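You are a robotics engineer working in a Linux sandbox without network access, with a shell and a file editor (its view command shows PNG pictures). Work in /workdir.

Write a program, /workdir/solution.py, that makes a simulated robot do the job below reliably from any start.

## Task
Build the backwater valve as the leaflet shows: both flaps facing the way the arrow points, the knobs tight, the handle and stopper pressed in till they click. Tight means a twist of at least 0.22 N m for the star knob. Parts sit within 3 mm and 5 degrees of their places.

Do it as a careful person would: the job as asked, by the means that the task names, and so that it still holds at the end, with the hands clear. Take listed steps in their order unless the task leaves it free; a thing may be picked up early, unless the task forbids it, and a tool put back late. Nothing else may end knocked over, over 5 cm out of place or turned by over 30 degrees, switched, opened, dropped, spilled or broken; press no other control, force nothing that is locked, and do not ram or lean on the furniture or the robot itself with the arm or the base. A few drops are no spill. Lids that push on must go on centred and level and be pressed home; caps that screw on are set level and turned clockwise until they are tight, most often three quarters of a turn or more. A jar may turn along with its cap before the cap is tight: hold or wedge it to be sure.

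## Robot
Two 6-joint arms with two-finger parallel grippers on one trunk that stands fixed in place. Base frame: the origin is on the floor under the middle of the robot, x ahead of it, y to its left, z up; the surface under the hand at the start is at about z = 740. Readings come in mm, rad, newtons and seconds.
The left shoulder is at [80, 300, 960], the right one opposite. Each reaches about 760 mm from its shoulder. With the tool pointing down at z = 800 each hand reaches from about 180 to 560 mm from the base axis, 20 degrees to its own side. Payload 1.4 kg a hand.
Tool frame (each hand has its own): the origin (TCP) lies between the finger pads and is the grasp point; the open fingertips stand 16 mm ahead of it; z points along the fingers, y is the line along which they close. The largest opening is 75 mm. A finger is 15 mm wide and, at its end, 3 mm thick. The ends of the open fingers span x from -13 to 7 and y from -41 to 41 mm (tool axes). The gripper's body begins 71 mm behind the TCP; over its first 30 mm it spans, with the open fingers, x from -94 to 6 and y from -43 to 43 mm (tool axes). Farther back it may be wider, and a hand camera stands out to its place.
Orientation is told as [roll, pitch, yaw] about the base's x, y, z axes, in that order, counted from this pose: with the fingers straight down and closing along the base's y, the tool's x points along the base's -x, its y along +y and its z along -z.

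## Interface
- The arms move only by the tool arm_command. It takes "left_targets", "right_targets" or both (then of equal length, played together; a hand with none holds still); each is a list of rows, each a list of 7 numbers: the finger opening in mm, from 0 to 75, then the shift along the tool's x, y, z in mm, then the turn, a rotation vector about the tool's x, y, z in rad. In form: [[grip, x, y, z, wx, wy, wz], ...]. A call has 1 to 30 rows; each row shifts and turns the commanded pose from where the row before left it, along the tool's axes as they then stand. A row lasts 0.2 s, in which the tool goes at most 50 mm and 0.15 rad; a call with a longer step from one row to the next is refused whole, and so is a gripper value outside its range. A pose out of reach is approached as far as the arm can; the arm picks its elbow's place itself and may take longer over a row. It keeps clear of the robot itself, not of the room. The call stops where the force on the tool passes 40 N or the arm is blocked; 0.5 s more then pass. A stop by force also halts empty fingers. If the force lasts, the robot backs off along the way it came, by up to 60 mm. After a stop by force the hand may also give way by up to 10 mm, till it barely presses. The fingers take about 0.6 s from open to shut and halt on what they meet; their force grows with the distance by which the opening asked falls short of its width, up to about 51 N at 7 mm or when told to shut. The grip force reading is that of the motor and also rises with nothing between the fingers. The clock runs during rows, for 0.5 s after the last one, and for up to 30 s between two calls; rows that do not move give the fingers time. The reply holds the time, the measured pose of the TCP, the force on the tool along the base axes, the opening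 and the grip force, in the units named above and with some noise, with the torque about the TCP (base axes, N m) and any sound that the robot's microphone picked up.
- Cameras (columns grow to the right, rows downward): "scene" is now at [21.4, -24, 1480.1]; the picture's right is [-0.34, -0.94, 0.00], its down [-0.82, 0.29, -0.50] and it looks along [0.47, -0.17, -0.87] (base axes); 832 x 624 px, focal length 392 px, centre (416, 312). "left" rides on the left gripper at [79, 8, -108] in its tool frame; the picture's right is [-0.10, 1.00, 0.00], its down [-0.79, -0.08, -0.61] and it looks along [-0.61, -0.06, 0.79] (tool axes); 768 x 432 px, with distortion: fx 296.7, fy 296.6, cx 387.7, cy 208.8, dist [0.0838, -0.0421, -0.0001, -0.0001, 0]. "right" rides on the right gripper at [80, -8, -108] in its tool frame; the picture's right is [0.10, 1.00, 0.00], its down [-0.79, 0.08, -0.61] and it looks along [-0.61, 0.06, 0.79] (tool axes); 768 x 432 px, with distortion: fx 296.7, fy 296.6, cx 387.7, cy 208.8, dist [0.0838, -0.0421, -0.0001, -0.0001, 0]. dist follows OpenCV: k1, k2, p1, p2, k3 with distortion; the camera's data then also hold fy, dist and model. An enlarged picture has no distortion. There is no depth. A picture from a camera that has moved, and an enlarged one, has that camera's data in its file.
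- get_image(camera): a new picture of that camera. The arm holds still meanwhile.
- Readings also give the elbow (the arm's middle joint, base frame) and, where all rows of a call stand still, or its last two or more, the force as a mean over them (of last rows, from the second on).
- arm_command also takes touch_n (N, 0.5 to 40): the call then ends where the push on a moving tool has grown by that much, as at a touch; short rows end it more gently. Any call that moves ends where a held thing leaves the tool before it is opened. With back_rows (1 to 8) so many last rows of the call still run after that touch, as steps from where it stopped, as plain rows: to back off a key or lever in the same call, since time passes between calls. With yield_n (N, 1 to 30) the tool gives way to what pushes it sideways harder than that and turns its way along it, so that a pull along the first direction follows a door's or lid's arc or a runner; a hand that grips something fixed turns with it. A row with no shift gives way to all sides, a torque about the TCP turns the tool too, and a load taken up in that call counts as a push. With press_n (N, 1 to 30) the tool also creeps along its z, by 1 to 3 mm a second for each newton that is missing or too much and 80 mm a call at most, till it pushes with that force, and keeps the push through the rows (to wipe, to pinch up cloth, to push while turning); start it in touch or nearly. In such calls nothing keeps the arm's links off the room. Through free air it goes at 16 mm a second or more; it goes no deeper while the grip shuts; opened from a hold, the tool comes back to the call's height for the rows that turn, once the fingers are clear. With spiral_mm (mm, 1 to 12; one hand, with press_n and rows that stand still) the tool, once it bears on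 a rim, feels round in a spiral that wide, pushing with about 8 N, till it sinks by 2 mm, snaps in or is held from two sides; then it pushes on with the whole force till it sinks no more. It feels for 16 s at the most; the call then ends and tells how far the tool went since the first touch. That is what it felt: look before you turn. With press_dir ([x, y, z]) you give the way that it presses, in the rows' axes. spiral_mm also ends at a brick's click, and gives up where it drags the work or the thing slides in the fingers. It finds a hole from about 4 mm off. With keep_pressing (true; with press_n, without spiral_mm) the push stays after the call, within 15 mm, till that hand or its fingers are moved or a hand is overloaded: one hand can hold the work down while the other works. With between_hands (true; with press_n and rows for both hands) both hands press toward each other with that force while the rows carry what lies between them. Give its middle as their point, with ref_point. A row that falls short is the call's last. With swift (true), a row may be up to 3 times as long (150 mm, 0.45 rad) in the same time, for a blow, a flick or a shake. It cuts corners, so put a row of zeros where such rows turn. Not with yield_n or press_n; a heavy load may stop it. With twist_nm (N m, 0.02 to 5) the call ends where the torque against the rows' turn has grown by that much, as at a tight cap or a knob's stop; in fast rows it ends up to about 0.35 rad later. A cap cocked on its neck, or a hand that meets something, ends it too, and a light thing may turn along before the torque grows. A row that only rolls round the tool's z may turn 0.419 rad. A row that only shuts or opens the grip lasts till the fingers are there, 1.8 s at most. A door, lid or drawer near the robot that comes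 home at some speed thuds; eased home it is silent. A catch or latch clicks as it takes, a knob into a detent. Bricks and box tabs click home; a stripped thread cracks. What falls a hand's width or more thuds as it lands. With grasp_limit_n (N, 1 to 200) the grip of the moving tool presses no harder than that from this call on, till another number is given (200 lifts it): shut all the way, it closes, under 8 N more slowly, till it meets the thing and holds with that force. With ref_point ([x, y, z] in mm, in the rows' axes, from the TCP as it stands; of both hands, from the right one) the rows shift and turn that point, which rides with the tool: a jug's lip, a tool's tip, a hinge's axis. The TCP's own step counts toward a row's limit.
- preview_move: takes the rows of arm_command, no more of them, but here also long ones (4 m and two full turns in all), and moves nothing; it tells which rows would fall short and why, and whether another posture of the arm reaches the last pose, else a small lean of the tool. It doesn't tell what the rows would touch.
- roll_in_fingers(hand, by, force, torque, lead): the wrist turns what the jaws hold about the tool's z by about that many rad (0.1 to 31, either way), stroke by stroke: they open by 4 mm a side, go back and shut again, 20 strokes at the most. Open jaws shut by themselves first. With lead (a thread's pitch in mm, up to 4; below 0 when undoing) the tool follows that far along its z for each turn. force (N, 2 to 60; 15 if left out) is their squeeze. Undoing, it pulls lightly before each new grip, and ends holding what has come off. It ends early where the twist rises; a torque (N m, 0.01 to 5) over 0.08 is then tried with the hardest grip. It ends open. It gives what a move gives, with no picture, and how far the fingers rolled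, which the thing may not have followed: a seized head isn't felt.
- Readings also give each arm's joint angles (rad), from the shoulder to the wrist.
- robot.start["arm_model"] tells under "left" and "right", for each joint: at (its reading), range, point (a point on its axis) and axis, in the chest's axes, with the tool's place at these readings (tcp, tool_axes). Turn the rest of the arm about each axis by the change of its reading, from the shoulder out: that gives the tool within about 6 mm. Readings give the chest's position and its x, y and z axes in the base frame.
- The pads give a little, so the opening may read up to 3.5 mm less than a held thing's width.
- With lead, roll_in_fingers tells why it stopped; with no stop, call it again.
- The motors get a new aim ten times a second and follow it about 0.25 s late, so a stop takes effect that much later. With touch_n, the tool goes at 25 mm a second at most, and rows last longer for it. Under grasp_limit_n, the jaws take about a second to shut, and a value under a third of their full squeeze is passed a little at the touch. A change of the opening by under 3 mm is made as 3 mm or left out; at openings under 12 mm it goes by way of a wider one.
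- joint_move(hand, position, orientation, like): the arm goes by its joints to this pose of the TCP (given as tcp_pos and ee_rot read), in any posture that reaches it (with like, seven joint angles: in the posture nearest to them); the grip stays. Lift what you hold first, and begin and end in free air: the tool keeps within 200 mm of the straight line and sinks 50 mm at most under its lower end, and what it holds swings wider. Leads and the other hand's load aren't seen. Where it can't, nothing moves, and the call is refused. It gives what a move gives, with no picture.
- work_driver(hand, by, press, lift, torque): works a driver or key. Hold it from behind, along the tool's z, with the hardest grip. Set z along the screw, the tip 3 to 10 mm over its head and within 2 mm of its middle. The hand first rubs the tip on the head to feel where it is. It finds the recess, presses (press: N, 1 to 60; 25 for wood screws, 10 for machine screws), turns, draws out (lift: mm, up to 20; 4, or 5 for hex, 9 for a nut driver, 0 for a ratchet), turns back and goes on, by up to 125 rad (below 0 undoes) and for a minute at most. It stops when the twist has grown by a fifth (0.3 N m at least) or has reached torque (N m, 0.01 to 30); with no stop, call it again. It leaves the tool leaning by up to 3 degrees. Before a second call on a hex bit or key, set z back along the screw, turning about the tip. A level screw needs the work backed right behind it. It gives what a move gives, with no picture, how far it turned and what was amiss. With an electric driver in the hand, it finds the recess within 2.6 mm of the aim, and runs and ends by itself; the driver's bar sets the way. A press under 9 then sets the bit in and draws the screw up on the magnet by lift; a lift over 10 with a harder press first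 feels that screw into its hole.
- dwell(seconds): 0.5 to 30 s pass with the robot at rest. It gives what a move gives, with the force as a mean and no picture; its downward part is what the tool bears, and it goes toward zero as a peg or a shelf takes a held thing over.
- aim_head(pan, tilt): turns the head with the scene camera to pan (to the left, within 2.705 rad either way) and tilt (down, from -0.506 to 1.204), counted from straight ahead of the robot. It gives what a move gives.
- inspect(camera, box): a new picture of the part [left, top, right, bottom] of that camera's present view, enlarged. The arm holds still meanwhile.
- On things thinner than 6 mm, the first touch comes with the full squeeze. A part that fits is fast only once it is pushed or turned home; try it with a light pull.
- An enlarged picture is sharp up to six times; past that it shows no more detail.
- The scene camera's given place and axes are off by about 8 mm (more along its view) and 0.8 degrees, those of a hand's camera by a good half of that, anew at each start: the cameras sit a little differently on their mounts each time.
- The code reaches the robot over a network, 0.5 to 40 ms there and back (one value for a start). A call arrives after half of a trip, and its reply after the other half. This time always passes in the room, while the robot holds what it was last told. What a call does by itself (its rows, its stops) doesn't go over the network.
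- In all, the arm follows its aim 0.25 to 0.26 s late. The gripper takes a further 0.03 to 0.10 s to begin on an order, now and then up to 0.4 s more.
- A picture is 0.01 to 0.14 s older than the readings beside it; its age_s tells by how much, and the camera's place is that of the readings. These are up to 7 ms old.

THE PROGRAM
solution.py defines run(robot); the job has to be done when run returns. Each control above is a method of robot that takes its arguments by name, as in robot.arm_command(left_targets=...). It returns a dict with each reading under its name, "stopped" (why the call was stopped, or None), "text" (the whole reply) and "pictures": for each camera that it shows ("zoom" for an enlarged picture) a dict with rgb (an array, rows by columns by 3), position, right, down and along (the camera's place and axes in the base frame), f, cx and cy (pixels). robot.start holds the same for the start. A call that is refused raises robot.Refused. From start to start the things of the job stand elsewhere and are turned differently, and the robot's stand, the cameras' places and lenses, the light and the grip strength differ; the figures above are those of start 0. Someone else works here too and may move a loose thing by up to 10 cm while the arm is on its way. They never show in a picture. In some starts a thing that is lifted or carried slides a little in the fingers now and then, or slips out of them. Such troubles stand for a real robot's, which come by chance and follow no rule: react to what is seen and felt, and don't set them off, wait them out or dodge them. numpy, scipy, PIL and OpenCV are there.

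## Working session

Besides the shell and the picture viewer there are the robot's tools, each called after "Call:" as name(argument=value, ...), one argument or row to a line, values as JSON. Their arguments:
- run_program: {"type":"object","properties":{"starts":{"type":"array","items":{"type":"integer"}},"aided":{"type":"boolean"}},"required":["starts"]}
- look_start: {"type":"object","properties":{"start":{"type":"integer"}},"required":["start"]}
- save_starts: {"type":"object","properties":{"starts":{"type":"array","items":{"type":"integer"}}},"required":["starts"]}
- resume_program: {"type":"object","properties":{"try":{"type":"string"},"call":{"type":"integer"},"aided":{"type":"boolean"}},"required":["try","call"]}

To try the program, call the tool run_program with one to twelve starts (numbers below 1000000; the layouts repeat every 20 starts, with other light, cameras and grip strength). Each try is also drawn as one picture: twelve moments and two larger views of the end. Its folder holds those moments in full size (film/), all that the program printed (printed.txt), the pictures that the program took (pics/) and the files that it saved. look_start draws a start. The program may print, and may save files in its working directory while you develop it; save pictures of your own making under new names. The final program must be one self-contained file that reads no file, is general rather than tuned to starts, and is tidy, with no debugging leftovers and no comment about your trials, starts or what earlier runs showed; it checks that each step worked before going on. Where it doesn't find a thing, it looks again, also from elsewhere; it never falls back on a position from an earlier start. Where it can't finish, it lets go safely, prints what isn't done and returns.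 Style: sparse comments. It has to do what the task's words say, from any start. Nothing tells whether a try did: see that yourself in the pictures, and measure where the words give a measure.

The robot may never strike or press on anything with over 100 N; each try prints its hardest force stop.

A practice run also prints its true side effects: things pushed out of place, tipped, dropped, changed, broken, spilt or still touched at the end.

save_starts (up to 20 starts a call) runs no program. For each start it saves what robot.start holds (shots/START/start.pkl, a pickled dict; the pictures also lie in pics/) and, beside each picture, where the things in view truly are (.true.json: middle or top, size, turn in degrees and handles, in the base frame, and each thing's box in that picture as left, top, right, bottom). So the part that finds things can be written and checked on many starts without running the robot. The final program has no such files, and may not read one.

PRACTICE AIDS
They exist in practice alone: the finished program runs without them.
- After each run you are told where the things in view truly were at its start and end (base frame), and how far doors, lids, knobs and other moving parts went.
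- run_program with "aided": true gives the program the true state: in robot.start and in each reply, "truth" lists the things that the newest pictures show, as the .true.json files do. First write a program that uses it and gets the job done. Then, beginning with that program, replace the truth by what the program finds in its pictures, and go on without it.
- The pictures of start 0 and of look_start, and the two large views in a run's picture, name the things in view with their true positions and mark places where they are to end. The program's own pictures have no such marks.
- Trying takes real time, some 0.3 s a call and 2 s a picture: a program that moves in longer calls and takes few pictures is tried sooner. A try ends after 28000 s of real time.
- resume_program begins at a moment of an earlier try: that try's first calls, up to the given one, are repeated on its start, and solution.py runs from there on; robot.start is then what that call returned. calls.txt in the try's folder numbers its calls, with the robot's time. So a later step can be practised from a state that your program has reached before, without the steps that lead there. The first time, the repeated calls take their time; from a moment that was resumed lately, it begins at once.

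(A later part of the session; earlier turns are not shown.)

```bash
cd /workdir; sed -n '120,200p' src/dev.py; ls runs/057_start215 runs/051_start208; ls runs | tail -22; ls runs/048_start108 | grep state; grep -n -E "knob 1|fetch|within_reach|drag" runs/048_start108/log.txt | head -40; cat tmp/e62.py tmp/e60.py
```

```text
    log('  body', c.body.T[:3, 3].round(1), f'{deg(yaw_of(c.body.T)):.2f}')
for n in ('travel', 'glide', 'settle', 'fingers'): traced(Arm, n, status, True)
for n in ('guesses',): traced(Bench, n, None, True)
for n in ('confirm', 'rummage', 'scan', 'uncover', 'peer', 'search', 'stow', 'find_body', 'review'): traced(Bench, n)
traced(Bench, 'calibrate', lambda c, r, arm: f"errors {np.degrees(arm.errors[:6]).round(1)} {arm.errors[18:21].round(1)} n {len(arm.sightings)}")
traced(Bench, 'survey', lambda c, r: (true_check(c), checkpoint('survey')) and '')
for n in ('grab', 'take', 'lay', 'hand_over', 'line_up', 'put', 'leave', 'clear_off', 'post_watcher', 'locate', 'examine', 'screw', 'press', 'work_in', 'lower', 'start_thread', 'set_down', 'hold_in_place', 'recover', 'give_up', 'fetch', 'look_on_lid', 'fit_strokes', 'check_swing', 'move_aside', 'drag', 'straighten', 'pressing_pose'): traced(globals().get('Job'), n)
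traced(globals().get('Job'), 'spot', None, True)
def true_at(c, thing):
    """Truth against the believed middle, corrected by the survey's offset (aided runs only)."""
    key = {'steel gate': 'steel flap', 'black gate': 'black flap', 'lid': 'valve lid', 'gasket': 'lid gasket', 'stopper': 'stopper', 'handle': 'handle'}.get(thing.name, 'star knob')
    ts = [t for t in DEV['truth'] if key in t['name']]
    if not ts: return ''
    t = min(ts, key=lambda t: math.dist(t['centre'], thing.middle()))
    return f"true {t['centre']} y{t['yaw']} t{t.get('tilt')}"
traced(globals().get('Job'), 'gauge', lambda c, r, arm, lead, w: f"{brief(arm.held.T)} lead {apply(local(arm.held.T), lead).round(1).tolist()} {true_at(c, arm.held)}")
traced(globals().get('Job'), 'clasp', lambda c, r, arm, *a: status(arm), True)
if 'Job' in globals():
    _solve = Planner.solve
    def solve(self, **kw):
        t = time.process_time()
        try: plan = _solve(self, **kw)
        except Trouble:
            log('NO PLAN', self.thing.name, brief(self.thing.T), 'pick', np.isfinite(self.rest[0]).sum(), 'put', np.isfinite(self.put.min(0)).sum()); raise
        log(f'PLAN {self.thing.name} {self.total:.1f} cpu {time.process_time() - t:.1f}:', ' '.join(brief(s) if s[0] != 'put' else 'put ' + brief(s[1][2 % len(s[1])]) for s in plan)); return plan
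    Planner.solve = solve
    _persist = Job.persist
    def persist(self, step, *a, **kw):
        if a: log('=== STEP', a[0])
        r = _persist(self, step, *a, **kw)
        if a:
            self.done.append(a[0]); checkpoint(a[0] + ' done'); self.done.pop()
        return r
    Job.persist = persist
    _low = Route.low_and_level
    def low_and_level(self):
        legs = _low(self)
        if not legs: log('ROUTE fallback')
        else:
            P = np.array([apply(self.arm.place(q), self.load.mean(0)) for q in legs[0]]); h = self.arm.cell.hazard(P)
            log(f'route top {P[:, 2].max():.0f} ends {P[0, 2]:.0f} {P[-1, 2]:.0f} hazard {h.mean():.1f} max {h.max():.1f}')
        return legs
    Route.low_and_level = low_and_level
    _send = Arm.send
    def send(self, aims, **kw):
        r = _send(self, aims, **kw)
        if 'twist_nm' in kw or sys._getframe(1).f_code.co_name in ('press', 'work_in', 'drag'): log('send', {k: v for k, v in kw.items() if k != 'press_dir'}, status(self))
        return r
    Arm.send = send
    _run = run
    def run(robot):
        try: _run(robot)
        except Exception: log(traceback.format_exc()); print(traceback.format_exc()[-600:]); checkpoint('crash')
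        print('calls', DEV['calls'], 'pics', DEV['pics'], 'real', round(time.time() - DEV['t0']), 'rss', resource.getrusage(resource.RUSAGE_SELF).ru_maxrss // 1024)
    def resume(robot, path, skip=()):
        global Job
        job = restore(robot, path); [setattr(a, 'askew', False) for a in job.arms]; job.done += list(skip)
        try:
            for name, step, *arguments in job.steps():
                if name not in job.done:
                    job.before = job.head.look(); job.persist(step, name, *arguments); job.done.append(name)
            print('built')
        except Trouble as why: print('Stopped', why); job.give_up()
        except Exception: log(traceback.format_exc()); print(traceback.format_exc()[-600:]); checkpoint('crash')
def pack(view):
    v = copy.copy(view); v.tone = v.free = None; v.maps = {}; v.rgb = cv2.imencode('.png', view.rgb)[1]; return v
def unpack(v):
    rgb = cv2.imdecode(v.rgb, 1); w = View(dict(rgb=rgb, f=v.f, cx=v.c[0] + .5, cy=v.c[1] + .5), v.T); w.blocks = v.blocks; w.free = w.free & (rgb.max(2) > 0); return w
_barred = Arm.barred
def dev_barred(self, T):
    n = DEV['calls']; r = _barred(self, T)
    if DEV['calls'] > n: log('BARRED' if r else 'allowed', self.name, T[:3, 3].round(0), T[:3, 2].round(2), f'room {STAND.clearance(apply(T, self.shape(50, False).cloud)):.0f}', DEV['text'][:260])
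    return r
Arm.barred = dev_barred
runs/051_start208:
calls.txt
film
film.png
pics
printed.txt
solution.py

runs/057_start215:
calls.txt
film
film.png
log.txt
n0008_find_body_BODY.pkl
n0008_way_BODY.pkl
n0010_way_LEAFLET.pkl
n0011_way_GASKET.pkl
n0012_way_GATE.pkl
n0013_way_GATE.pkl
n0014_way_GATE.pkl
n0015_way_KNOB.pkl
n0016_way_KNOB.pkl
n0017_way_KNOB.pkl
n0018_way_HANDLE.pkl
n0019_way_BLOCK.pkl
n0020_way_BLOCK.pkl
n0021_way_BLOCK.pkl
n0024_way_LEAFLET.pkl
n0025_way_LID.pkl
n0026_way_GATE.pkl
n0027_way_GATE.pkl
n0028_way_GATE.pkl
n0029_way_KNOB.pkl
n0030_way_STOPPER.pkl
n0031_way_BLOCK.pkl
n0032_way_BLOCK.pkl
n0033_way_BLOCK.pkl
n0036_way_LEAFLET.pkl
n0037_way_GATE.pkl
n0038_way_GATE.pkl
n0039_way_HANDLE.pkl
n0040_way_BLOCK.pkl
n0041_way_BLOCK.pkl
n0042_way_BLOCK.pkl
n0042_way_GATE.pkl
n0045_sight_fingers_shape.pkl
n0046_sight_body_BODY.pkl
n0048_sight_body_BODY.pkl
n0050_sight_body_BODY.pkl
n0052_sight_body_BODY.pkl
n0054_sight_body_BODY.pkl
n0056_sight_body_BODY.pkl
n0058_sight_body_BODY.pkl
n0060_sight_body_BODY.pkl
n0064_sight_fingers_shape.pkl
n0065_sight_body_BODY.pkl
n0067_sight_body_BODY.pkl
n0069_sight_body_BODY.pkl
n0071_sight_body_BODY.pkl
n0073_sight_body_BODY.pkl
n0076_sight_body_BODY.pkl
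n0078_sight_body_BODY.pkl
n0080_sight_body_BODY.pkl
n0084_way_LEAFLET.pkl
n0085_way_KNOB.pkl
n0086_way_HANDLE.pkl
n0087_way_BLOCK.pkl
n0088_way_BLOCK.pkl
n0089_way_BLOCK.pkl
n0092_way_LEAFLET.pkl
n0093_way_BLOCK.pkl
n0094_way_BLOCK.pkl
n0097_way_LEAFLET.pkl
n0098_way_BLOCK.pkl
n0110_way_LEAFLET.pkl
n0117_review_GASKET.pkl
n0117_review_GATE.pkl
n0117_review_KNOB.pkl
n0118_way_LEAFLET.pkl
n0121_spot_GATE.pkl
n0125_spot_GATE.pkl
n0130_regard_GATE.pkl
n0135_regard_GATE.pkl
n0135_set_by_valve_BODY.pkl
n0136_gauge_GATE.pkl
n0136_set_by_valve_BODY.pkl
n0141_regard_GATE.pkl
n0141_set_by_valve_BODY.pkl
n0142_gauge_GATE.pkl
n0142_set_by_valve_BODY.pkl
n0144_regard_GATE.pkl
n0144_set_by_valve_BODY.pkl
n0145_gauge_GATE.pkl
n0145_set_by_valve_BODY.pkl
n0152_regard_GATE.pkl
n0152_set_by_valve_BODY.pkl
n0153_gauge_GATE.pkl
n0153_set_by_valve_BODY.pkl
n0159_examine_GATE.pkl
n0161_review_GASKET.pkl
n0161_review_GATE.pkl
n0161_review_KNOB.pkl
n0162_way_LEAFLET.pkl
n0166_spot_GATE.pkl
n0168_spot_GATE.pkl
n0174_regard_GATE.pkl
n0177_regard_GATE.pkl
n0180_spot_GATE.pkl
n0183_spot_GATE.pkl
n0194_spot_GATE.pkl
n0197_spot_GATE.pkl
n0207_set_by_valve_BODY.pkl
n0208_gauge_GATE.pkl
n0208_set_by_valve_BODY.pkl
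n0211_set_by_valve_BODY.pkl
n0212_gauge_GATE.pkl
n0212_set_by_valve_BODY.pkl
n0217_set_by_valve_BODY.pkl
n0218_gauge_GATE.pkl
n0218_set_by_valve_BODY.pkl
n0227_set_by_valve_BODY.pkl
n0228_gauge_GATE.pkl
n0228_set_by_valve_BODY.pkl
n0234_examine_GATE.pkl
n0236_review_GASKET.pkl
n0236_review_KNOB.pkl
n0237_way_LEAFLET.pkl
n0241_spot_GASKET.pkl
n0243_spot_GASKET.pkl
n0248_regard_GASKET.pkl
n0253_regard_GASKET.pkl
n0253_set_by_valve_BODY.pkl
n0254_gauge_GASKET.pkl
n0254_set_by_valve_BODY.pkl
n0258_regard_GASKET.pkl
n0258_set_by_valve_BODY.pkl
n0259_gauge_GASKET.pkl
n0259_set_by_valve_BODY.pkl
n0264_regard_GASKET.pkl
n0264_set_by_valve_BODY.pkl
n0265_gauge_GASKET.pkl
n0265_set_by_valve_BODY.pkl
n0266_gauge_GASKET.pkl
n0271_regard_GASKET.pkl
n0271_set_by_valve_BODY.pkl
n0272_gauge_GASKET.pkl
n0272_set_by_valve_BODY.pkl
n0273_gauge_GASKET.pkl
n0279_examine_GASKET.pkl
n0281_review_KNOB.pkl
n0282_way_LEAFLET.pkl
n0285_spot_LID.pkl
n0287_spot_LID.pkl
n0296_regard_LID.pkl
n0301_regard_LID.pkl
n0301_set_by_valve_shape.pkl
n0302_gauge_LID.pkl
n0302_set_by_valve_shape.pkl
n0303_gauge_LID.pkl
n0306_regard_LID.pkl
n0306_set_by_valve_shape.pkl
n0307_gauge_LID.pkl
n0307_set_by_valve_shape.pkl
n0310_regard_LID.pkl
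n0310_set_by_valve_shape.pkl
n0311_gauge_LID.pkl
n0311_set_by_valve_shape.pkl
n0312_gauge_LID.pkl
n0315_regard_LID.pkl
n0315_set_by_valve_shape.pkl
n0316_gauge_LID.pkl
n0316_set_by_valve_shape.pkl
n0320_regard_LID.pkl
n0320_set_by_valve_shape.pkl
n0321_gauge_LID.pkl
n0321_set_by_valve_shape.pkl
n0327_examine_LID.pkl
n0329_review_KNOB.pkl
n0330_way_LEAFLET.pkl
n0333_spot_KNOB.pkl
n0336_spot_KNOB.pkl
n0341_regard_KNOB.pkl
n0345_regard_KNOB.pkl
n0345_set_by_valve_shape.pkl
n0346_gauge_KNOB.pkl
n0346_set_by_valve_shape.pkl
n0349_regard_KNOB.pkl
n0349_set_by_valve_shape.pkl
n0350_gauge_KNOB.pkl
n0350_set_by_valve_shape.pkl
n0353_regard_KNOB.pkl
n0353_set_by_valve_shape.pkl
n0354_gauge_KNOB.pkl
n0354_set_by_valve_shape.pkl
n0356_regard_KNOB.pkl
n0356_set_by_valve_shape.pkl
n0357_gauge_KNOB.pkl
n0357_set_by_valve_shape.pkl
n0359_regard_KNOB.pkl
n0359_set_by_valve_shape.pkl
n0360_gauge_KNOB.pkl
n0360_set_by_valve_shape.pkl
n0497_examine_KNOB.pkl
n0499_review_KNOB.pkl
n0500_way_LEAFLET.pkl
n0504_spot_KNOB.pkl
n0517_review_KNOB.pkl
n0518_way_LEAFLET.pkl
n0521_spot_KNOB.pkl
n0524_spot_KNOB.pkl
n0528_regard_KNOB.pkl
n0533_regard_KNOB.pkl
n0533_set_by_valve_shape.pkl
n0534_gauge_KNOB.pkl
n0534_set_by_valve_shape.pkl
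n0537_regard_KNOB.pkl
n0537_set_by_valve_shape.pkl
n0538_gauge_KNOB.pkl
n0538_set_by_valve_shape.pkl
n0540_regard_KNOB.pkl
n0540_set_by_valve_shape.pkl
n0541_gauge_KNOB.pkl
n0541_set_by_valve_shape.pkl
n0677_examine_KNOB.pkl
n0679_review_KNOB.pkl
n0680_way_LEAFLET.pkl
n0684_spot_KNOB.pkl
n0687_spot_KNOB.pkl
n0700_review_KNOB.pkl
n0701_way_LEAFLET.pkl
n0705_spot_KNOB.pkl
n0708_spot_KNOB.pkl
n0722_review_KNOB.pkl
n0723_way_LEAFLET.pkl
n0724_way_KNOB.pkl
n0725_way_KNOB.pkl
n0726_way_KNOB.pkl
n0730_spot_KNOB.pkl
n0733_spot_KNOB.pkl
n0746_review_KNOB.pkl
n0747_way_LEAFLET.pkl
n0749_way_KNOB.pkl
n0750_way_KNOB.pkl
n0754_spot_KNOB.pkl
n0757_spot_KNOB.pkl
n0770_review_KNOB.pkl
n0771_way_LEAFLET.pkl
n0773_way_KNOB.pkl
n0774_way_KNOB.pkl
n0778_spot_KNOB.pkl
n0781_spot_KNOB.pkl
n0795_review_KNOB.pkl
n0796_way_LEAFLET.pkl
n0797_way_KNOB.pkl
n0798_way_KNOB.pkl
n0799_way_KNOB.pkl
n0803_spot_KNOB.pkl
n0806_spot_KNOB.pkl
n0819_review_KNOB.pkl
n0820_way_LEAFLET.pkl
n0821_way_KNOB.pkl
n0822_way_KNOB.pkl
n0823_way_KNOB.pkl
n0827_spot_KNOB.pkl
n0830_spot_KNOB.pkl
n0843_review_KNOB.pkl
n0844_way_LEAFLET.pkl
n0845_way_KNOB.pkl
n0846_way_KNOB.pkl
n0847_way_KNOB.pkl
n0851_spot_KNOB.pkl
n0855_spot_KNOB.pkl
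n0868_review_KNOB.pkl
n0869_way_LEAFLET.pkl
n0870_way_KNOB.pkl
n0872_way_KNOB.pkl
n0876_spot_KNOB.pkl
n0878_spot_KNOB.pkl
n0891_review_KNOB.pkl
n0892_way_LEAFLET.pkl
n0893_way_KNOB.pkl
n0894_way_KNOB.pkl
n0895_way_KNOB.pkl
n0899_spot_KNOB.pkl
n0902_spot_KNOB.pkl
n0916_review_KNOB.pkl
n0917_way_LEAFLET.pkl
n0918_way_KNOB.pkl
n0919_way_KNOB.pkl
n0920_way_KNOB.pkl
n0924_spot_KNOB.pkl
n0926_spot_KNOB.pkl
n0939_review_KNOB.pkl
n0940_way_LEAFLET.pkl
n0941_way_KNOB.pkl
n0942_way_KNOB.pkl
n0943_way_KNOB.pkl
n0947_spot_KNOB.pkl
n0950_spot_KNOB.pkl
o0008_find_body_BODY.jpg
o0008_way_BODY.jpg
o0010_way_LEAFLET.jpg
o0011_way_GASKET.jpg
o0012_way_GATE.jpg
o0013_way_GATE.jpg
o0014_way_GATE.jpg
o0015_way_KNOB.jpg
o0016_way_KNOB.jpg
o0017_way_KNOB.jpg
o0018_way_HANDLE.jpg
o0019_way_BLOCK.jpg
o0020_way_BLOCK.jpg
o0021_way_BLOCK.jpg
o0024_way_LEAFLET.jpg
o0025_way_LID.jpg
o0026_way_GATE.jpg
o0027_way_GATE.jpg
o0028_way_GATE.jpg
o0029_way_KNOB.jpg
o0030_way_STOPPER.jpg
o0031_way_BLOCK.jpg
o0032_way_BLOCK.jpg
o0033_way_BLOCK.jpg
o0036_way_LEAFLET.jpg
o0037_way_GATE.jpg
o0038_way_GATE.jpg
o0039_way_HANDLE.jpg
o0040_way_BLOCK.jpg
o0041_way_BLOCK.jpg
o0042_way_BLOCK.jpg
o0042_way_GATE.jpg
o0045_sight_fingers_shape.jpg
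o0046_sight_body_BODY.jpg
o0048_sight_body_BODY.jpg
o0050_sight_body_BODY.jpg
o0052_sight_body_BODY.jpg
o0054_sight_body_BODY.jpg
o0056_sight_body_BODY.jpg
o0058_sight_body_BODY.jpg
o0060_sight_body_BODY.jpg
o0064_sight_fingers_shape.jpg
o0065_sight_body_BODY.jpg
o0067_sight_body_BODY.jpg
o0069_sight_body_BODY.jpg
o0071_sight_body_BODY.jpg
o0073_sight_body_BODY.jpg
o0076_sight_body_BODY.jpg
o0078_sight_body_BODY.jpg
o0080_sight_body_BODY.jpg
o0084_way_LEAFLET.jpg
o0085_way_KNOB.jpg
o0086_way_HANDLE.jpg
o0087_way_BLOCK.jpg
o0088_way_BLOCK.jpg
o0089_way_BLOCK.jpg
o0092_way_LEAFLET.jpg
o0093_way_BLOCK.jpg
o0094_way_BLOCK.jpg
o0097_way_LEAFLET.jpg
o0098_way_BLOCK.jpg
o0110_way_LEAFLET.jpg
o0117_review_GASKET.jpg
o0117_review_GATE.jpg
o0117_review_KNOB.jpg
o0118_way_LEAFLET.jpg
o0121_spot_GATE.jpg
o0125_spot_GATE.jpg
o0130_regard_GATE.jpg
o0135_regard_GATE.jpg
o0135_set_by_valve_BODY.jpg
o0136_gauge_GATE.jpg
o0136_set_by_valve_BODY.jpg
o0141_regard_GATE.jpg
o0141_set_by_valve_BODY.jpg
o0142_gauge_GATE.jpg
o0142_set_by_valve_BODY.jpg
o0144_regard_GATE.jpg
o0144_set_by_valve_BODY.jpg
o0145_gauge_GATE.jpg
o0145_set_by_valve_BODY.jpg
o0152_regard_GATE.jpg
o0152_set_by_valve_BODY.jpg
o0153_gauge_GATE.jpg
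o0153_set_by_valve_BODY.jpg
o0159_examine_GATE.jpg
o0161_review_GASKET.jpg
o0161_review_GATE.jpg
o0161_review_KNOB.jpg
o0162_way_LEAFLET.jpg
o0166_spot_GATE.jpg
o0168_spot_GATE.jpg
o0174_regard_GATE.jpg
o0177_regard_GATE.jpg
o0180_spot_GATE.jpg
o0183_spot_GATE.jpg
o0194_spot_GATE.jpg
o0197_spot_GATE.jpg
o0207_set_by_valve_BODY.jpg
o0208_gauge_GATE.jpg
o0208_set_by_valve_BODY.jpg
o0211_set_by_valve_BODY.jpg
o0212_gauge_GATE.jpg
o0212_set_by_valve_BODY.jpg
o0217_set_by_valve_BODY.jpg
o0218_gauge_GATE.jpg
o0218_set_by_valve_BODY.jpg
o0227_set_by_valve_BODY.jpg
o0228_gauge_GATE.jpg
o0228_set_by_valve_BODY.jpg
o0234_examine_GATE.jpg
o0236_review_GASKET.jpg
o0236_review_KNOB.jpg
o0237_way_LEAFLET.jpg
o0241_spot_GASKET.jpg
o0243_spot_GASKET.jpg
o0248_regard_GASKET.jpg
o0253_regard_GASKET.jpg
o0253_set_by_valve_BODY.jpg
o0254_gauge_GASKET.jpg
o0254_set_by_valve_BODY.jpg
o0258_regard_GASKET.jpg
o0258_set_by_valve_BODY.jpg
o0259_gauge_GASKET.jpg
o0259_set_by_valve_BODY.jpg
o0264_regard_GASKET.jpg
o0264_set_by_valve_BODY.jpg
o0265_gauge_GASKET.jpg
o0265_set_by_valve_BODY.jpg
o0266_gauge_GASKET.jpg
o0271_regard_GASKET.jpg
o0271_set_by_valve_BODY.jpg
o0272_gauge_GASKET.jpg
o0272_set_by_valve_BODY.jpg
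o0273_gauge_GASKET.jpg
o0279_examine_GASKET.jpg
o0281_review_KNOB.jpg
o0282_way_LEAFLET.jpg
o0285_spot_LID.jpg
o0287_spot_LID.jpg
o0296_regard_LID.jpg
o0301_regard_LID.jpg
o0301_set_by_valve_shape.jpg
o0302_gauge_LID.jpg
o0302_set_by_valve_shape.jpg
o0303_gauge_LID.jpg
o0306_regard_LID.jpg
o0306_set_by_valve_shape.jpg
o0307_gauge_LID.jpg
o0307_set_by_valve_shape.jpg
o0310_regard_LID.jpg
o0310_set_by_valve_shape.jpg
o0311_gauge_LID.jpg
o0311_set_by_valve_shape.jpg
o0312_gauge_LID.jpg
o0315_regard_LID.jpg
o0315_set_by_valve_shape.jpg
o0316_gauge_LID.jpg
o0316_set_by_valve_shape.jpg
o0320_regard_LID.jpg
o0320_set_by_valve_shape.jpg
o0321_gauge_LID.jpg
o0321_set_by_valve_shape.jpg
o0327_examine_LID.jpg
o0329_review_KNOB.jpg
o0330_way_LEAFLET.jpg
o0333_spot_KNOB.jpg
o0336_spot_KNOB.jpg
o0341_regard_KNOB.jpg
o0345_regard_KNOB.jpg
o0345_set_by_valve_shape.jpg
o0346_gauge_KNOB.jpg
o0346_set_by_valve_shape.jpg
o0349_regard_KNOB.jpg
o0349_set_by_valve_shape.jpg
o0350_gauge_KNOB.jpg
o0350_set_by_valve_shape.jpg
o0353_regard_KNOB.jpg
o0353_set_by_valve_shape.jpg
o0354_gauge_KNOB.jpg
o0354_set_by_valve_shape.jpg
o0356_regard_KNOB.jpg
o0356_set_by_valve_shape.jpg
o0357_gauge_KNOB.jpg
o0357_set_by_valve_shape.jpg
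o0359_regard_KNOB.jpg
o0359_set_by_valve_shape.jpg
o0360_gauge_KNOB.jpg
o0360_set_by_valve_shape.jpg
o0497_examine_KNOB.jpg
o0499_review_KNOB.jpg
o0500_way_LEAFLET.jpg
o0504_spot_KNOB.jpg
o0517_review_KNOB.jpg
o0518_way_LEAFLET.jpg
o0521_spot_KNOB.jpg
o0524_spot_KNOB.jpg
o0528_regard_KNOB.jpg
o0533_regard_KNOB.jpg
o0533_set_by_valve_shape.jpg
o0534_gauge_KNOB.jpg
o0534_set_by_valve_shape.jpg
o0537_regard_KNOB.jpg
o0537_set_by_valve_shape.jpg
o0538_gauge_KNOB.jpg
o0538_set_by_valve_shape.jpg
o0540_regard_KNOB.jpg
o0540_set_by_valve_shape.jpg
o0541_gauge_KNOB.jpg
o0541_set_by_valve_shape.jpg
o0677_examine_KNOB.jpg
o0679_review_KNOB.jpg
o0680_way_LEAFLET.jpg
o0684_spot_KNOB.jpg
o0687_spot_KNOB.jpg
o0700_review_KNOB.jpg
o0701_way_LEAFLET.jpg
o0705_spot_KNOB.jpg
o0708_spot_KNOB.jpg
o0722_review_KNOB.jpg
o0723_way_LEAFLET.jpg
o0724_way_KNOB.jpg
o0725_way_KNOB.jpg
o0726_way_KNOB.jpg
o0730_spot_KNOB.jpg
o0733_spot_KNOB.jpg
o0746_review_KNOB.jpg
o0747_way_LEAFLET.jpg
o0749_way_KNOB.jpg
o0750_way_KNOB.jpg
o0754_spot_KNOB.jpg
o0757_spot_KNOB.jpg
o0770_review_KNOB.jpg
o0771_way_LEAFLET.jpg
o0773_way_KNOB.jpg
o0774_way_KNOB.jpg
o0778_spot_KNOB.jpg
o0781_spot_KNOB.jpg
o0795_review_KNOB.jpg
o0796_way_LEAFLET.jpg
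o0797_way_KNOB.jpg
o0798_way_KNOB.jpg
o0799_way_KNOB.jpg
o0803_spot_KNOB.jpg
o0806_spot_KNOB.jpg
o0819_review_KNOB.jpg
o0820_way_LEAFLET.jpg
o0821_way_KNOB.jpg
o0822_way_KNOB.jpg
o0823_way_KNOB.jpg
o0827_spot_KNOB.jpg
o0830_spot_KNOB.jpg
o0843_review_KNOB.jpg
o0844_way_LEAFLET.jpg
o0845_way_KNOB.jpg
o0846_way_KNOB.jpg
o0847_way_KNOB.jpg
o0851_spot_KNOB.jpg
o0855_spot_KNOB.jpg
o0868_review_KNOB.jpg
o0869_way_LEAFLET.jpg
o0870_way_KNOB.jpg
o0872_way_KNOB.jpg
o0876_spot_KNOB.jpg
o0878_spot_KNOB.jpg
o0891_review_KNOB.jpg
o0892_way_LEAFLET.jpg
o0893_way_KNOB.jpg
o0894_way_KNOB.jpg
o0895_way_KNOB.jpg
o0899_spot_KNOB.jpg
o0902_spot_KNOB.jpg
o0916_review_KNOB.jpg
o0917_way_LEAFLET.jpg
o0918_way_KNOB.jpg
o0919_way_KNOB.jpg
o0920_way_KNOB.jpg
o0924_spot_KNOB.jpg
o0926_spot_KNOB.jpg
o0939_review_KNOB.jpg
o0940_way_LEAFLET.jpg
o0941_way_KNOB.jpg
o0942_way_KNOB.jpg
o0943_way_KNOB.jpg
o0947_spot_KNOB.jpg
o0950_spot_KNOB.jpg
pics
printed.txt
solution.py
state_115.pkl
state_159.pkl
state_234.pkl
state_279.pkl
state_327.pkl
state_497.pkl
state_677.pkl
056_start215
056_start216
056_start217
056_start218
056_start219
057_start215
057_start219
058_start215
059_start215
060_start215
061_start113
062_start215
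063_start220
063_start221
063_start222
063_start223
063_start224
063_start225
064_start226
064_start227
064_start228
064_start229
state_1120.pkl
state_1189.pkl
state_1248.pkl
state_126.pkl
state_183.pkl
state_283.pkl
state_327.pkl
state_637.pkl
state_64.pkl
state_811.pkl
state_966.pkl
36:  14    16s     confirm knob 1 KNOB scene fit0.92/31
38:  15    16s     `confirm -> knob 1  
123:  64   138s   thing knob 1 <341.6,-190.0,-150.0 y-69 t0> [ 378.3 -375.9  752.5] yaw -159.1 
135:  65   138s   scan scene (leaflet lid gasket steel gate black gate knob 1 knob 2 knob 3)
136:  66   138s     review . (leaflet lid gasket steel gate black gate knob 1 knob 2 knob 3)
147:  66   138s   search (lid gasket steel gate black gate knob 1 knob 2 knob 3 knob 4)
255: 127   261s   scan scene (leaflet lid gasket black gate knob 1 knob 2 knob 3 knob 4)
256: 128   261s     review . (leaflet lid gasket black gate knob 1 knob 2 knob 3 knob 4)
267: 128   261s   search (lid gasket steel gate black gate knob 1 knob 2 knob 3 knob 4)
366: 184   381s fetch knob 1
368: 184   381s     scan scene (leaflet lid gasket knob 1 knob 2 knob 3 knob 4 handle)
369: 185   381s       review . (leaflet lid gasket knob 1 knob 2 knob 3 knob 4 handle)
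379: 185   381s     search (lid gasket steel gate black gate knob 1 knob 2 knob 3 knob 4)
437: 220   544s   locate knob 1
450: 223   556s       rummage knob 1 scene .
452: 225   556s     search (lid gasket steel gate black gate knob 1 knob 2 knob 3 knob 4)
458: 228   574s           rummage knob 1 scene .
467: 230   581s           rummage knob 1 left .
474: 232   585s           rummage knob 1 left .
476: 233   585s           `rummage -> knob 1  cpu 4.0
481: 236   604s   `locate -> knob 1  cpu 19.1
482: 236   604s `fetch -> True  cpu 169.1
483: 236   604s fetch knob 1
485: 236   604s     scan scene (leaflet lid knob 1 knob 2 knob 3 knob 4 handle stopper)
486: 237   604s       review . (leaflet lid knob 1 knob 2 knob 3 knob 4 handle stopper)
495: 237   604s     search (lid gasket steel gate black gate knob 1 knob 2 knob 3 knob 4)
510: 246   655s   locate knob 1
523: 249   666s       rummage knob 1 scene .
525: 252   666s       `rummage -> knob 1  cpu 10.2
526: 252   666s     search (lid gasket steel gate black gate knob 1 knob 2 knob 3 knob 4)
527: 252   666s   `locate -> knob 1  cpu 12.6
528: 252   666s `fetch -> True  cpu 58.9
530: 252   666s   scan scene (leaflet lid knob 1 knob 2 knob 3 knob 4 handle stopper)
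531: 253   666s     review . (leaflet lid knob 1 knob 2 knob 3 knob 4 handle stopper)
541: 253   666s   search (lid gasket steel gate black gate knob 1 knob 2 knob 3 knob 4)
594: 284   735s   scan scene (leaflet lid knob 1 knob 2 knob 3 knob 4 handle stopper)
595: 285   735s     review . (leaflet lid knob 1 knob 2 knob 3 knob 4 handle stopper)
605: 285   735s   search (lid gasket steel gate black gate knob 1 knob 2 knob 3 knob 4)
687: 328   804s === STEP knob 1
688: 328   804s locate knob 1 <-97.0,77.0,15.0 y0 t0> [1.5  1.5  6.   0.01 0.01 0.3 ]
def run(robot):
    job = Job(robot)
    OK = dict(left=[[-0.04,0.18,2.85,0.06,-0.82,-1.55], [-1.21,1.41,0.54,0.5,0.7,0.71], [-0.18,0.3,2.8,0.17,-0.96,-1.78], [-0.18,0.28,2.81,0.15,-0.95,-1.74]])
    for arm in job.arms: arm.travel(arm.folded(1.2))
    arm = job.arms[0]
    for q in OK['left']:
        T = arm.kin.forward(vec(*q))
        for by in (-3, 0, 3, 6, 12, 25):
            text = robot.preview_move(left_targets=[arm.row(arm.read, shifted(T, by * unit(T[:3, 3] * (1, 1, 0))))])['text']
            print(T[:3, 3].round(0), by, text[36:].replace("the arm would meet the robot's body", 'BODY').replace('reaches the last pose', '')[:150])
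def run(robot):
    import json
    job = Job(robot); out = []
    rng = np.random.default_rng(3)
    for arm in job.arms:
        n = 0
        while n < 170:
            R = tool_axes(rng.uniform(-math.pi, math.pi), rng.uniform(-0.3, 1.0))
            y = rng.uniform(120, 420) * (1 if arm.name == 'left' else -1) * (1 if rng.random() < 0.85 else -1)
            T = pose((300, y, rng.choice([762, 762, 790, 830])), R)
            xs = np.arange(300, 150, -1.0)
            d = np.array([STAND.distance(apply(pose((x, *T[1:3, 3]), R), arm.shape(50, False).cloud)).min() for x in xs])
            if d.min() > 0 or d[0] < 45: continue
            x0 = xs[np.argmax(d < 45)]
            A, B = pose((x0, *T[1:3, 3]), R), pose((x0 - 50, *T[1:3, 3]), R)
            if min(arm.kin.solve(A)[1], arm.kin.solve(B)[1]) < 0.05: continue
            opening = float(rng.choice([50, 50, 20, 75]))
            poses = [arm.read, shifted(A, (60, 0, 60))] + [shifted(A, (-2.0 * k, 0, 0)) for k in range(29)]
            rows = [[opening, *map(float, (inv(a) @ b)[:3, 3]), *map(float, rotvec(inv(a) @ b))] for a, b in zip(poses, poses[1:])]
            try: text = robot.preview_move(**{arm.name + '_targets': rows})['text']
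            except robot.Refused as e: text = 'REFUSED ' + str(e)
            out.append(dict(hand=arm.name, A=A.tolist(), opening=opening, text=text)); n += 1
    json.dump(out, open('probe.json', 'w'))
    for o in out[:2]: print(o['text'][:700])
```

```bash
cd /workdir; awk '{d=$2-p; if(d>9)print $0, d; p=$2}' runs/064_start228/calls.txt | head -40; echo; awk '{d=$2-p; if(d>9)print $0, d; p=$2}' runs/051_start208/calls.txt | head -30; sed -n '366,436p' runs/048_start108/log.txt | cut -c1-220; nproc
```

```text
76 166.4 s arm_command 10.4
90 205.4 s arm_command 14.2
137 299.3 s arm_command 10.5
183 418.4 s arm_command 31.1
193 467.2 s arm_command 36.5
209 512.9 s arm_command 19.8
219 543.8 s arm_command 11.9
226 577.7 s arm_command 11.1
267 635.8 s arm_command 11.1
283 676.6 s arm_command 9.2
315 719.2 s get_image 13.4
316 731.7 s get_image 12.5
317 745.3 s get_image 13.6
318 758.5 s get_image 13.2
319 771.7 s get_image 13.2
320 784.3 s get_image 12.6
321 796.8 s get_image 12.5
322 809.3 s get_image 12.5
323 821.9 s get_image 12.6
324 835.4 s get_image 13.5
325 848.5 s get_image 13.1

78 166.8 s arm_command 10.5
95 210.1 s arm_command 10
116 270.6 s arm_command 10.4
180 401.6 s arm_command 10.2
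192 445.3 s arm_command 11.7
224 537.6 s arm_command 10
273 653.2 s arm_command 31.1
284 702.9 s arm_command 36.5
299 748.5 s arm_command 21
313 793.6 s arm_command 11.2
326 830.7 s arm_command 9.8
330 876.3 s arm_command 36.5
347 934.2 s arm_command 9.7
386 1000.4 s arm_command 9.3
441 1075.8 s arm_command 10.4
463 1131.9 s arm_command 10.4
742 1559.7 s arm_command 13.8
935 1936.9 s arm_command 11.8
1096 2238.1 s arm_command 14.1
1255 2518.6 s arm_command 10.6
1266 2547.8 s arm_command 11.7
1286 2594.2 s arm_command 9.4
 184   381s fetch knob 1
 184   381s   locate gasket
 184   381s     scan scene (leaflet lid gasket knob 1 knob 2 knob 3 knob 4 handle)
 185   381s       review . (leaflet lid gasket knob 1 knob 2 knob 3 knob 4 handle)
 185   381s         ~ review LEAFLET sup 0.73 n 173 moved [-8.8  1.8  0.4 -0.3  0.2  0.8]
 185   381s         ~ review LID sup 0.81 n 265 moved [-0.1  0.4 -0.1 -0.1 -0.  -0. ]
 185   381s         ~ review GASKET sup 0.87 n 317 moved [-0.6 -0.2 -0.2 -0.1 -0.1 -0.1]
 185   381s         ~ review KNOB sup 0.90 n 30 moved [-0.3 -0.3 -0.  -0.  -0.   0.1]
 185   381s         ~ review KNOB sup 0.93 n 31 moved [-0.3  0.1 -0.   0.  -0.  -0.1]
 185   381s         ~ review KNOB sup 0.91 n 31 moved [ 0.   0.3  0.  -0.   0.  -0.2]
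 185   381s         ~ review HANDLE sup 0.75 n 44 moved [ 0.9 -0.2  0.   0.   0.   0.2]
 185   381s         ~ review STOPPER sup 0.72 n 52 moved [-0.7  0.2  0.  -0.   0.   0.1]
 185   381s         ~ review BLOCK sup 0.84 n 75 moved [ 0.2  0.1  0.  -0.  -0.  -0.2]
 185   381s     search (lid gasket steel gate black gate knob 1 knob 2 knob 3 knob 4)
 185   381s   `locate -> gasket  
 185   381s   PLAN gasket 14.3 cpu 27.4: (take left w28([-96,0,-4] 0)) (pass <-60.1,-223.2,6.9 y-47 t57> right w28([96,0,1] 68)) put <106.0,192.8,-34.0 y4 t90>
 185   381s   take gasket left w28([-96,0,-4] 0)
 185   381s     grab gasket left w28([-96,0,-4] 0)
 186   413s       L fingers 40 -> None | at [-574.6 -412.7  191.3] lag [-1.1 -0.2 -0.9] open 40.4 F [ 0.  1. -0.] Tq [-0.01 -0.03  0.  ] 
 187   417s       L travel <-369.9,-164.3,-63.2 y-87 t180> -> None | at [-368.7 -165.5  -63.6] lag [-1.2 -1.2 -0.5] open 40.4 F [-2. -0.  1.] Tq [ 0.01 -0.01  0.  ] 
 188   417s         ~ spot GASKET sup 0.81 n 757 moved [-3.  -0.1 -1.5 -0.1  0.1 -0.3]
 188   417s       spot left gasket (8 8 2.50 0.01 0.01 0.10) -> <-274.0,-162.4,-135.4 y3 t0>  
 189   420s       L glide <-369.9,-166.9,-99.8 y-87 t180> 60 touch_n=14 -> None | at [-369.1 -168.1  -99.7] lag [-1.2 -0.8  0. ] open 40.4 F [-0.  0.  1.] Tq [ 0.02  0.01 -0.01] 
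 190   421s       L settle <-369.9,-166.9,-99.8 y-87 t180> 1.20 -> 0.92 | at [-370.  -166.1 -100.8] lag [ 0.4  0.1 -0.5] open 40.4 F [ 1. -0. -1.] Tq [ 0.02 -0.01 -0.02] 
 191   421s         ~ spot GASKET sup 0.82 n 641 moved [ 0.4  0.8  0.5 -0.1 -0.   0.2]
 191   421s       spot left gasket (8 8 2.50 0.01 0.01 0.10) -> <-274.9,-161.9,-134.9 y3 t0>  
 192   423s       L glide <-370.7,-166.7,-124.4 y-87 t180> 25 touch_n=14 -> None | at [-371.  -167.  -124.5] lag [-0.2  0.3 -0.1] open 40.4 F [-0.  0.  1.] Tq [-0.01 -0.01  0.  ] 
 192   423s       L settle <-370.7,-166.7,-124.4 y-87 t180> 1.20 -> 0.40 | at [-371.  -167.  -124.5] lag [-0.1  0.1 -0.1] open 40.4 F [-0.  0.  1.] Tq [-0.01 -0.01  0.  ] 
 193   424s         L fingers 0 -> None | at [-371.3 -167.2 -124.5] lag [-0.3  0.4 -0.1] open 27.2 F [1. 0. 1.] Tq [0.   0.02 0.04] 
 193   424s       clasp left gasket w28([-96,0,-4] 0) -> None | at [-371.3 -167.2 -124.5] lag [-0.3  0.4 -0.1] open 27.2 F [1. 0. 1.] Tq [0.   0.02 0.04] 
 193   424s     `grab -> True  
 194   425s     L glide <-371.3,-167.2,-99.5 y-88 t180> 50 -> None | at [-371.4 -167.5 -101.2] lag [-0.3  0.1 -1.6] open 27.2 F [ 0.  0. -2.] Tq [ 0.   -0.05  0.04] 
 194   425s     L settle <-371.3,-167.2,-99.5 y-88 t180> 4 tries=2 -> 0.90 | at [-371.4 -167.5 -101.2] lag [-0.1  0.1 -0.8] open 27.2 F [ 0.  0. -2.] Tq [ 0.   -0.05  0.04] 
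 195   425s     ~ regard GASKET sup 0.75 n 454 moved [ 0.1 -0.3 -0.6 -0.2 -0.3  0.4]
 195   425s     ~ regard GASKET sup 0.75 n 453 moved [ 0.1 -0.3 -0.6 -0.2 -0.3  0.4]
 195   425s   PLAN gasket 14.8 cpu 27.7: (pass <-246.0,-132.3,-5.9 y-71 t52> right w28([96,40,1] 45)) put <82.5,182.3,-35.9 y156 t80>
 195   425s   hand_over left <-246.0,-132.3,-5.9 y-71 t52> right w28([96,40,1] 45)
 195   425s       route top 879 ends 770 879 hazard 0.8 max 1.1
 196   462s     L travel <-263.6,-84.7,76.6 y-162 t128> -> None | at [-263.4  -85.3   74.1] lag [-0.5 -0.3 -2.6] open 27.2 F [ 1. -0. -1.] Tq [ 0.02 -0.01 -0.01] cpu 1.8
 197   462s     ~ regard GASKET sup 0.74 n 470 moved [ 1.1  0.  -1.3 -0.5 -0.2 -0.3]
 197   462s     ~ regard GASKET sup 0.66 n 468 moved [ 0.6 -0.1 -1.1 -0.2  0.4  0.2]
 198   463s     R fingers 40 -> None | at [ 504.2 -428.   200.8] lag [-2.1  1.3  1.1] open 40.4 F [ 0.  1. -1.] Tq [ 0.01 -0.03 -0.01] 
 200   477s     R travel <-126.9,-200.4,-50.0 y56 t117> -> None | at [-126.9 -203.1  -50. ] lag [-2.6  0.   0.1] open 40.4 F [ 1. -0. -1.] Tq [-0.03  0.    0.01] cpu 1.7
 201   477s       ~ spot GASKET sup 0.71 n 538 moved [-2.1  3.   4.9  0.9 -0.3  0.3]
 201   477s     spot right gasket (5 5 5 0.02 0.02 0.02) -> <-250.0,-134.9,-2.7 y-72 t52>  
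 202   479s     R glide <-156.8,-189.4,-64.5 y56 t117> 60 touch_n=14 -> None | at [-156.8 -192.2  -64.2] lag [-2.8  0.   0.3] open 40.4 F [-1. -0. -0.] Tq [-0.01  0.03 -0.01] 
 203   481s     R settle <-156.8,-189.4,-64.5 y56 t117> 1.20 -> 1.01 | at [-157.7 -189.4  -64. ] lag [-0.   0.5  0.3] open 40.4 F [0. 0. 1.] Tq [-0.01 -0.01  0.  ] 
 204   481s       ~ spot GASKET sup 0.70 n 533 moved [ 2.1 -0.9 -0.8  0.3  0.2 -0.3]
 204   481s     spot right gasket (5 5 5 0.02 0.02 0.02) -> <-245.8,-130.6,-8.2 y-72 t52>  
 205   483s     R glide <-177.3,-181.4,-75.4 y56 t117> 25 touch_n=14 -> None | at [-177.9 -180.9  -74.5] lag [0.5 0.5 1. ] open 40.4 F [-0. -2. -0.] Tq [0.   0.   0.01] 
 205   483s     R settle <-177.3,-181.4,-75.4 y56 t117> 1.20 -> 0.91 | at [-177.9 -180.9  -74.5] lag [0.3 0.3 0.5] open 40.4 F [-0. -2. -0.] Tq [0.   0.   0.01] 
 206   484s       R fingers 0 -> None | at [-177.8 -181.5  -76.1] lag [-0.3  0.2 -1.1] open 27.2 F [ 0. -1.  1.] Tq [-0.06  0.06  0.  ] 
 206   484s     clasp right gasket w28([96,40,1] 45) -> None | at [-177.8 -181.5  -76.1] lag [-0.3  0.2 -1.1] open 27.2 F [ 0. -1.  1.] Tq [-0.06  0.06  0.  ] 
 207   485s     L fingers 47.70 -> None | at [-264.   -84.4   76.2] lag [ 0.3  0.3 -0.5] open 48.0 F [ 1. -1.  1.] Tq [-0.02  0.03  0.03] 
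 208   486s     L glide <-249.1,-129.2,113.3 y-161 t128> -> None | at [-248.6 -127.8  112.9] lag [ 1.5 -0.5 -0.4] open 48.0 F [-0. -0.  0.] Tq [ 0.    0.02 -0.01] 
 209   492s     L travel [ 1.2 -0.3  1.7  1.2  0.   0. ] -> None | at [-574.9 -413.6  192.8] lag [-2.   0.1  0.7] open 48.0 F [0. 1. 0.] Tq [0.   0.02 0.01] 
 210   492s     ~ regard GASKET sup 0.77 n 488 moved [-1.8  1.9  1.4  0.  -0.1  0.1]
 210   492s     ~ regard GASKET sup 0.92 n 426 moved [ 14.1  15.9 -14.9 -11.   -3.9 -14.1]
 210   492s   PLAN gasket 10.2 cpu 4.6: put <80.6,186.5,-41.1 y156 t70>
 210   492s     ROUTE fallback
 213   532s   R travel <-103.3,147.6,102.3 y-157 t104> -> None | at [-102.1  147.   101.2] lag [-0.6 -1.2 -1.1] open 27.2 F [ 1.  1. -1.] Tq [ 0.03  0.07 -0.01] cpu 7.4
 214   532s   ~ regard GASKET sup 0.64 n 303 moved [ 2.8 -2.9  0.3 -0.1  0.1 -0. ]
 214   532s   ~ regard GASKET sup 0.75 n 251 moved [-2.3  2.9 -0.6  2.1  4.1 12.5]
 214   532s   ~ set_by_valve BODY sup 0.86 n 53 moved [ 0.7  0.3  0.9  0.1 -0.1 -0.2]
 215   534s   R glide <-103.5,146.2,102.2 y-157 t104> 35 -> None | at [-102.8  146.2   99.5] lag [-0.  -0.7 -2.7] open 27.2 F [-0.  0. -0.] Tq [ 0.04  0.03 -0.01] 
 216   536s   R glide <-103.5,146.2,52.2 y-157 t104> 35 -> None | at [-103.5  145.8   52.1] lag [-0.5 -0.1 -0.1] open 27.2 F [-0. -1. -1.] Tq [0.02 0.05 0.01] 
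 217   541s   R glide <36.3,148.1,52.2 y-157 t104> 35 -> None | at [ 34.6 146.5  50. ] lag [-1.6  1.7 -2.1] open 27.2 F [ 1.  2. -0.] Tq [0.1  0.06 0.02] 
 218   542s   R glide <16.3,147.8,52.2 y-157 t104> 35 -> None | at [ 17.6 147.   51.4] lag [-0.9 -1.4 -0.8] open 27.2 F [-3. -0. -0.] Tq [0.06 0.04 0.01] 
 219   544s   R glide <16.3,147.8,102.2 y-157 t104> 35 -> None | at [ 18.  147.4  96.8] lag [-0.4 -1.6 -5.4] open 27.2 F [-1.  1. -1.] Tq [0.03 0.04 0.01] 
 220   544s   ~ regard GASKET sup 0.67 n 440 moved [ 2.1 -2.8  0.2 -0.   0.2 -0. ]
 220   544s   ~ regard GASKET sup 0.82 n 381 moved [-4.5 14.5 -4.   2.7  5.6 17.2]
2
```

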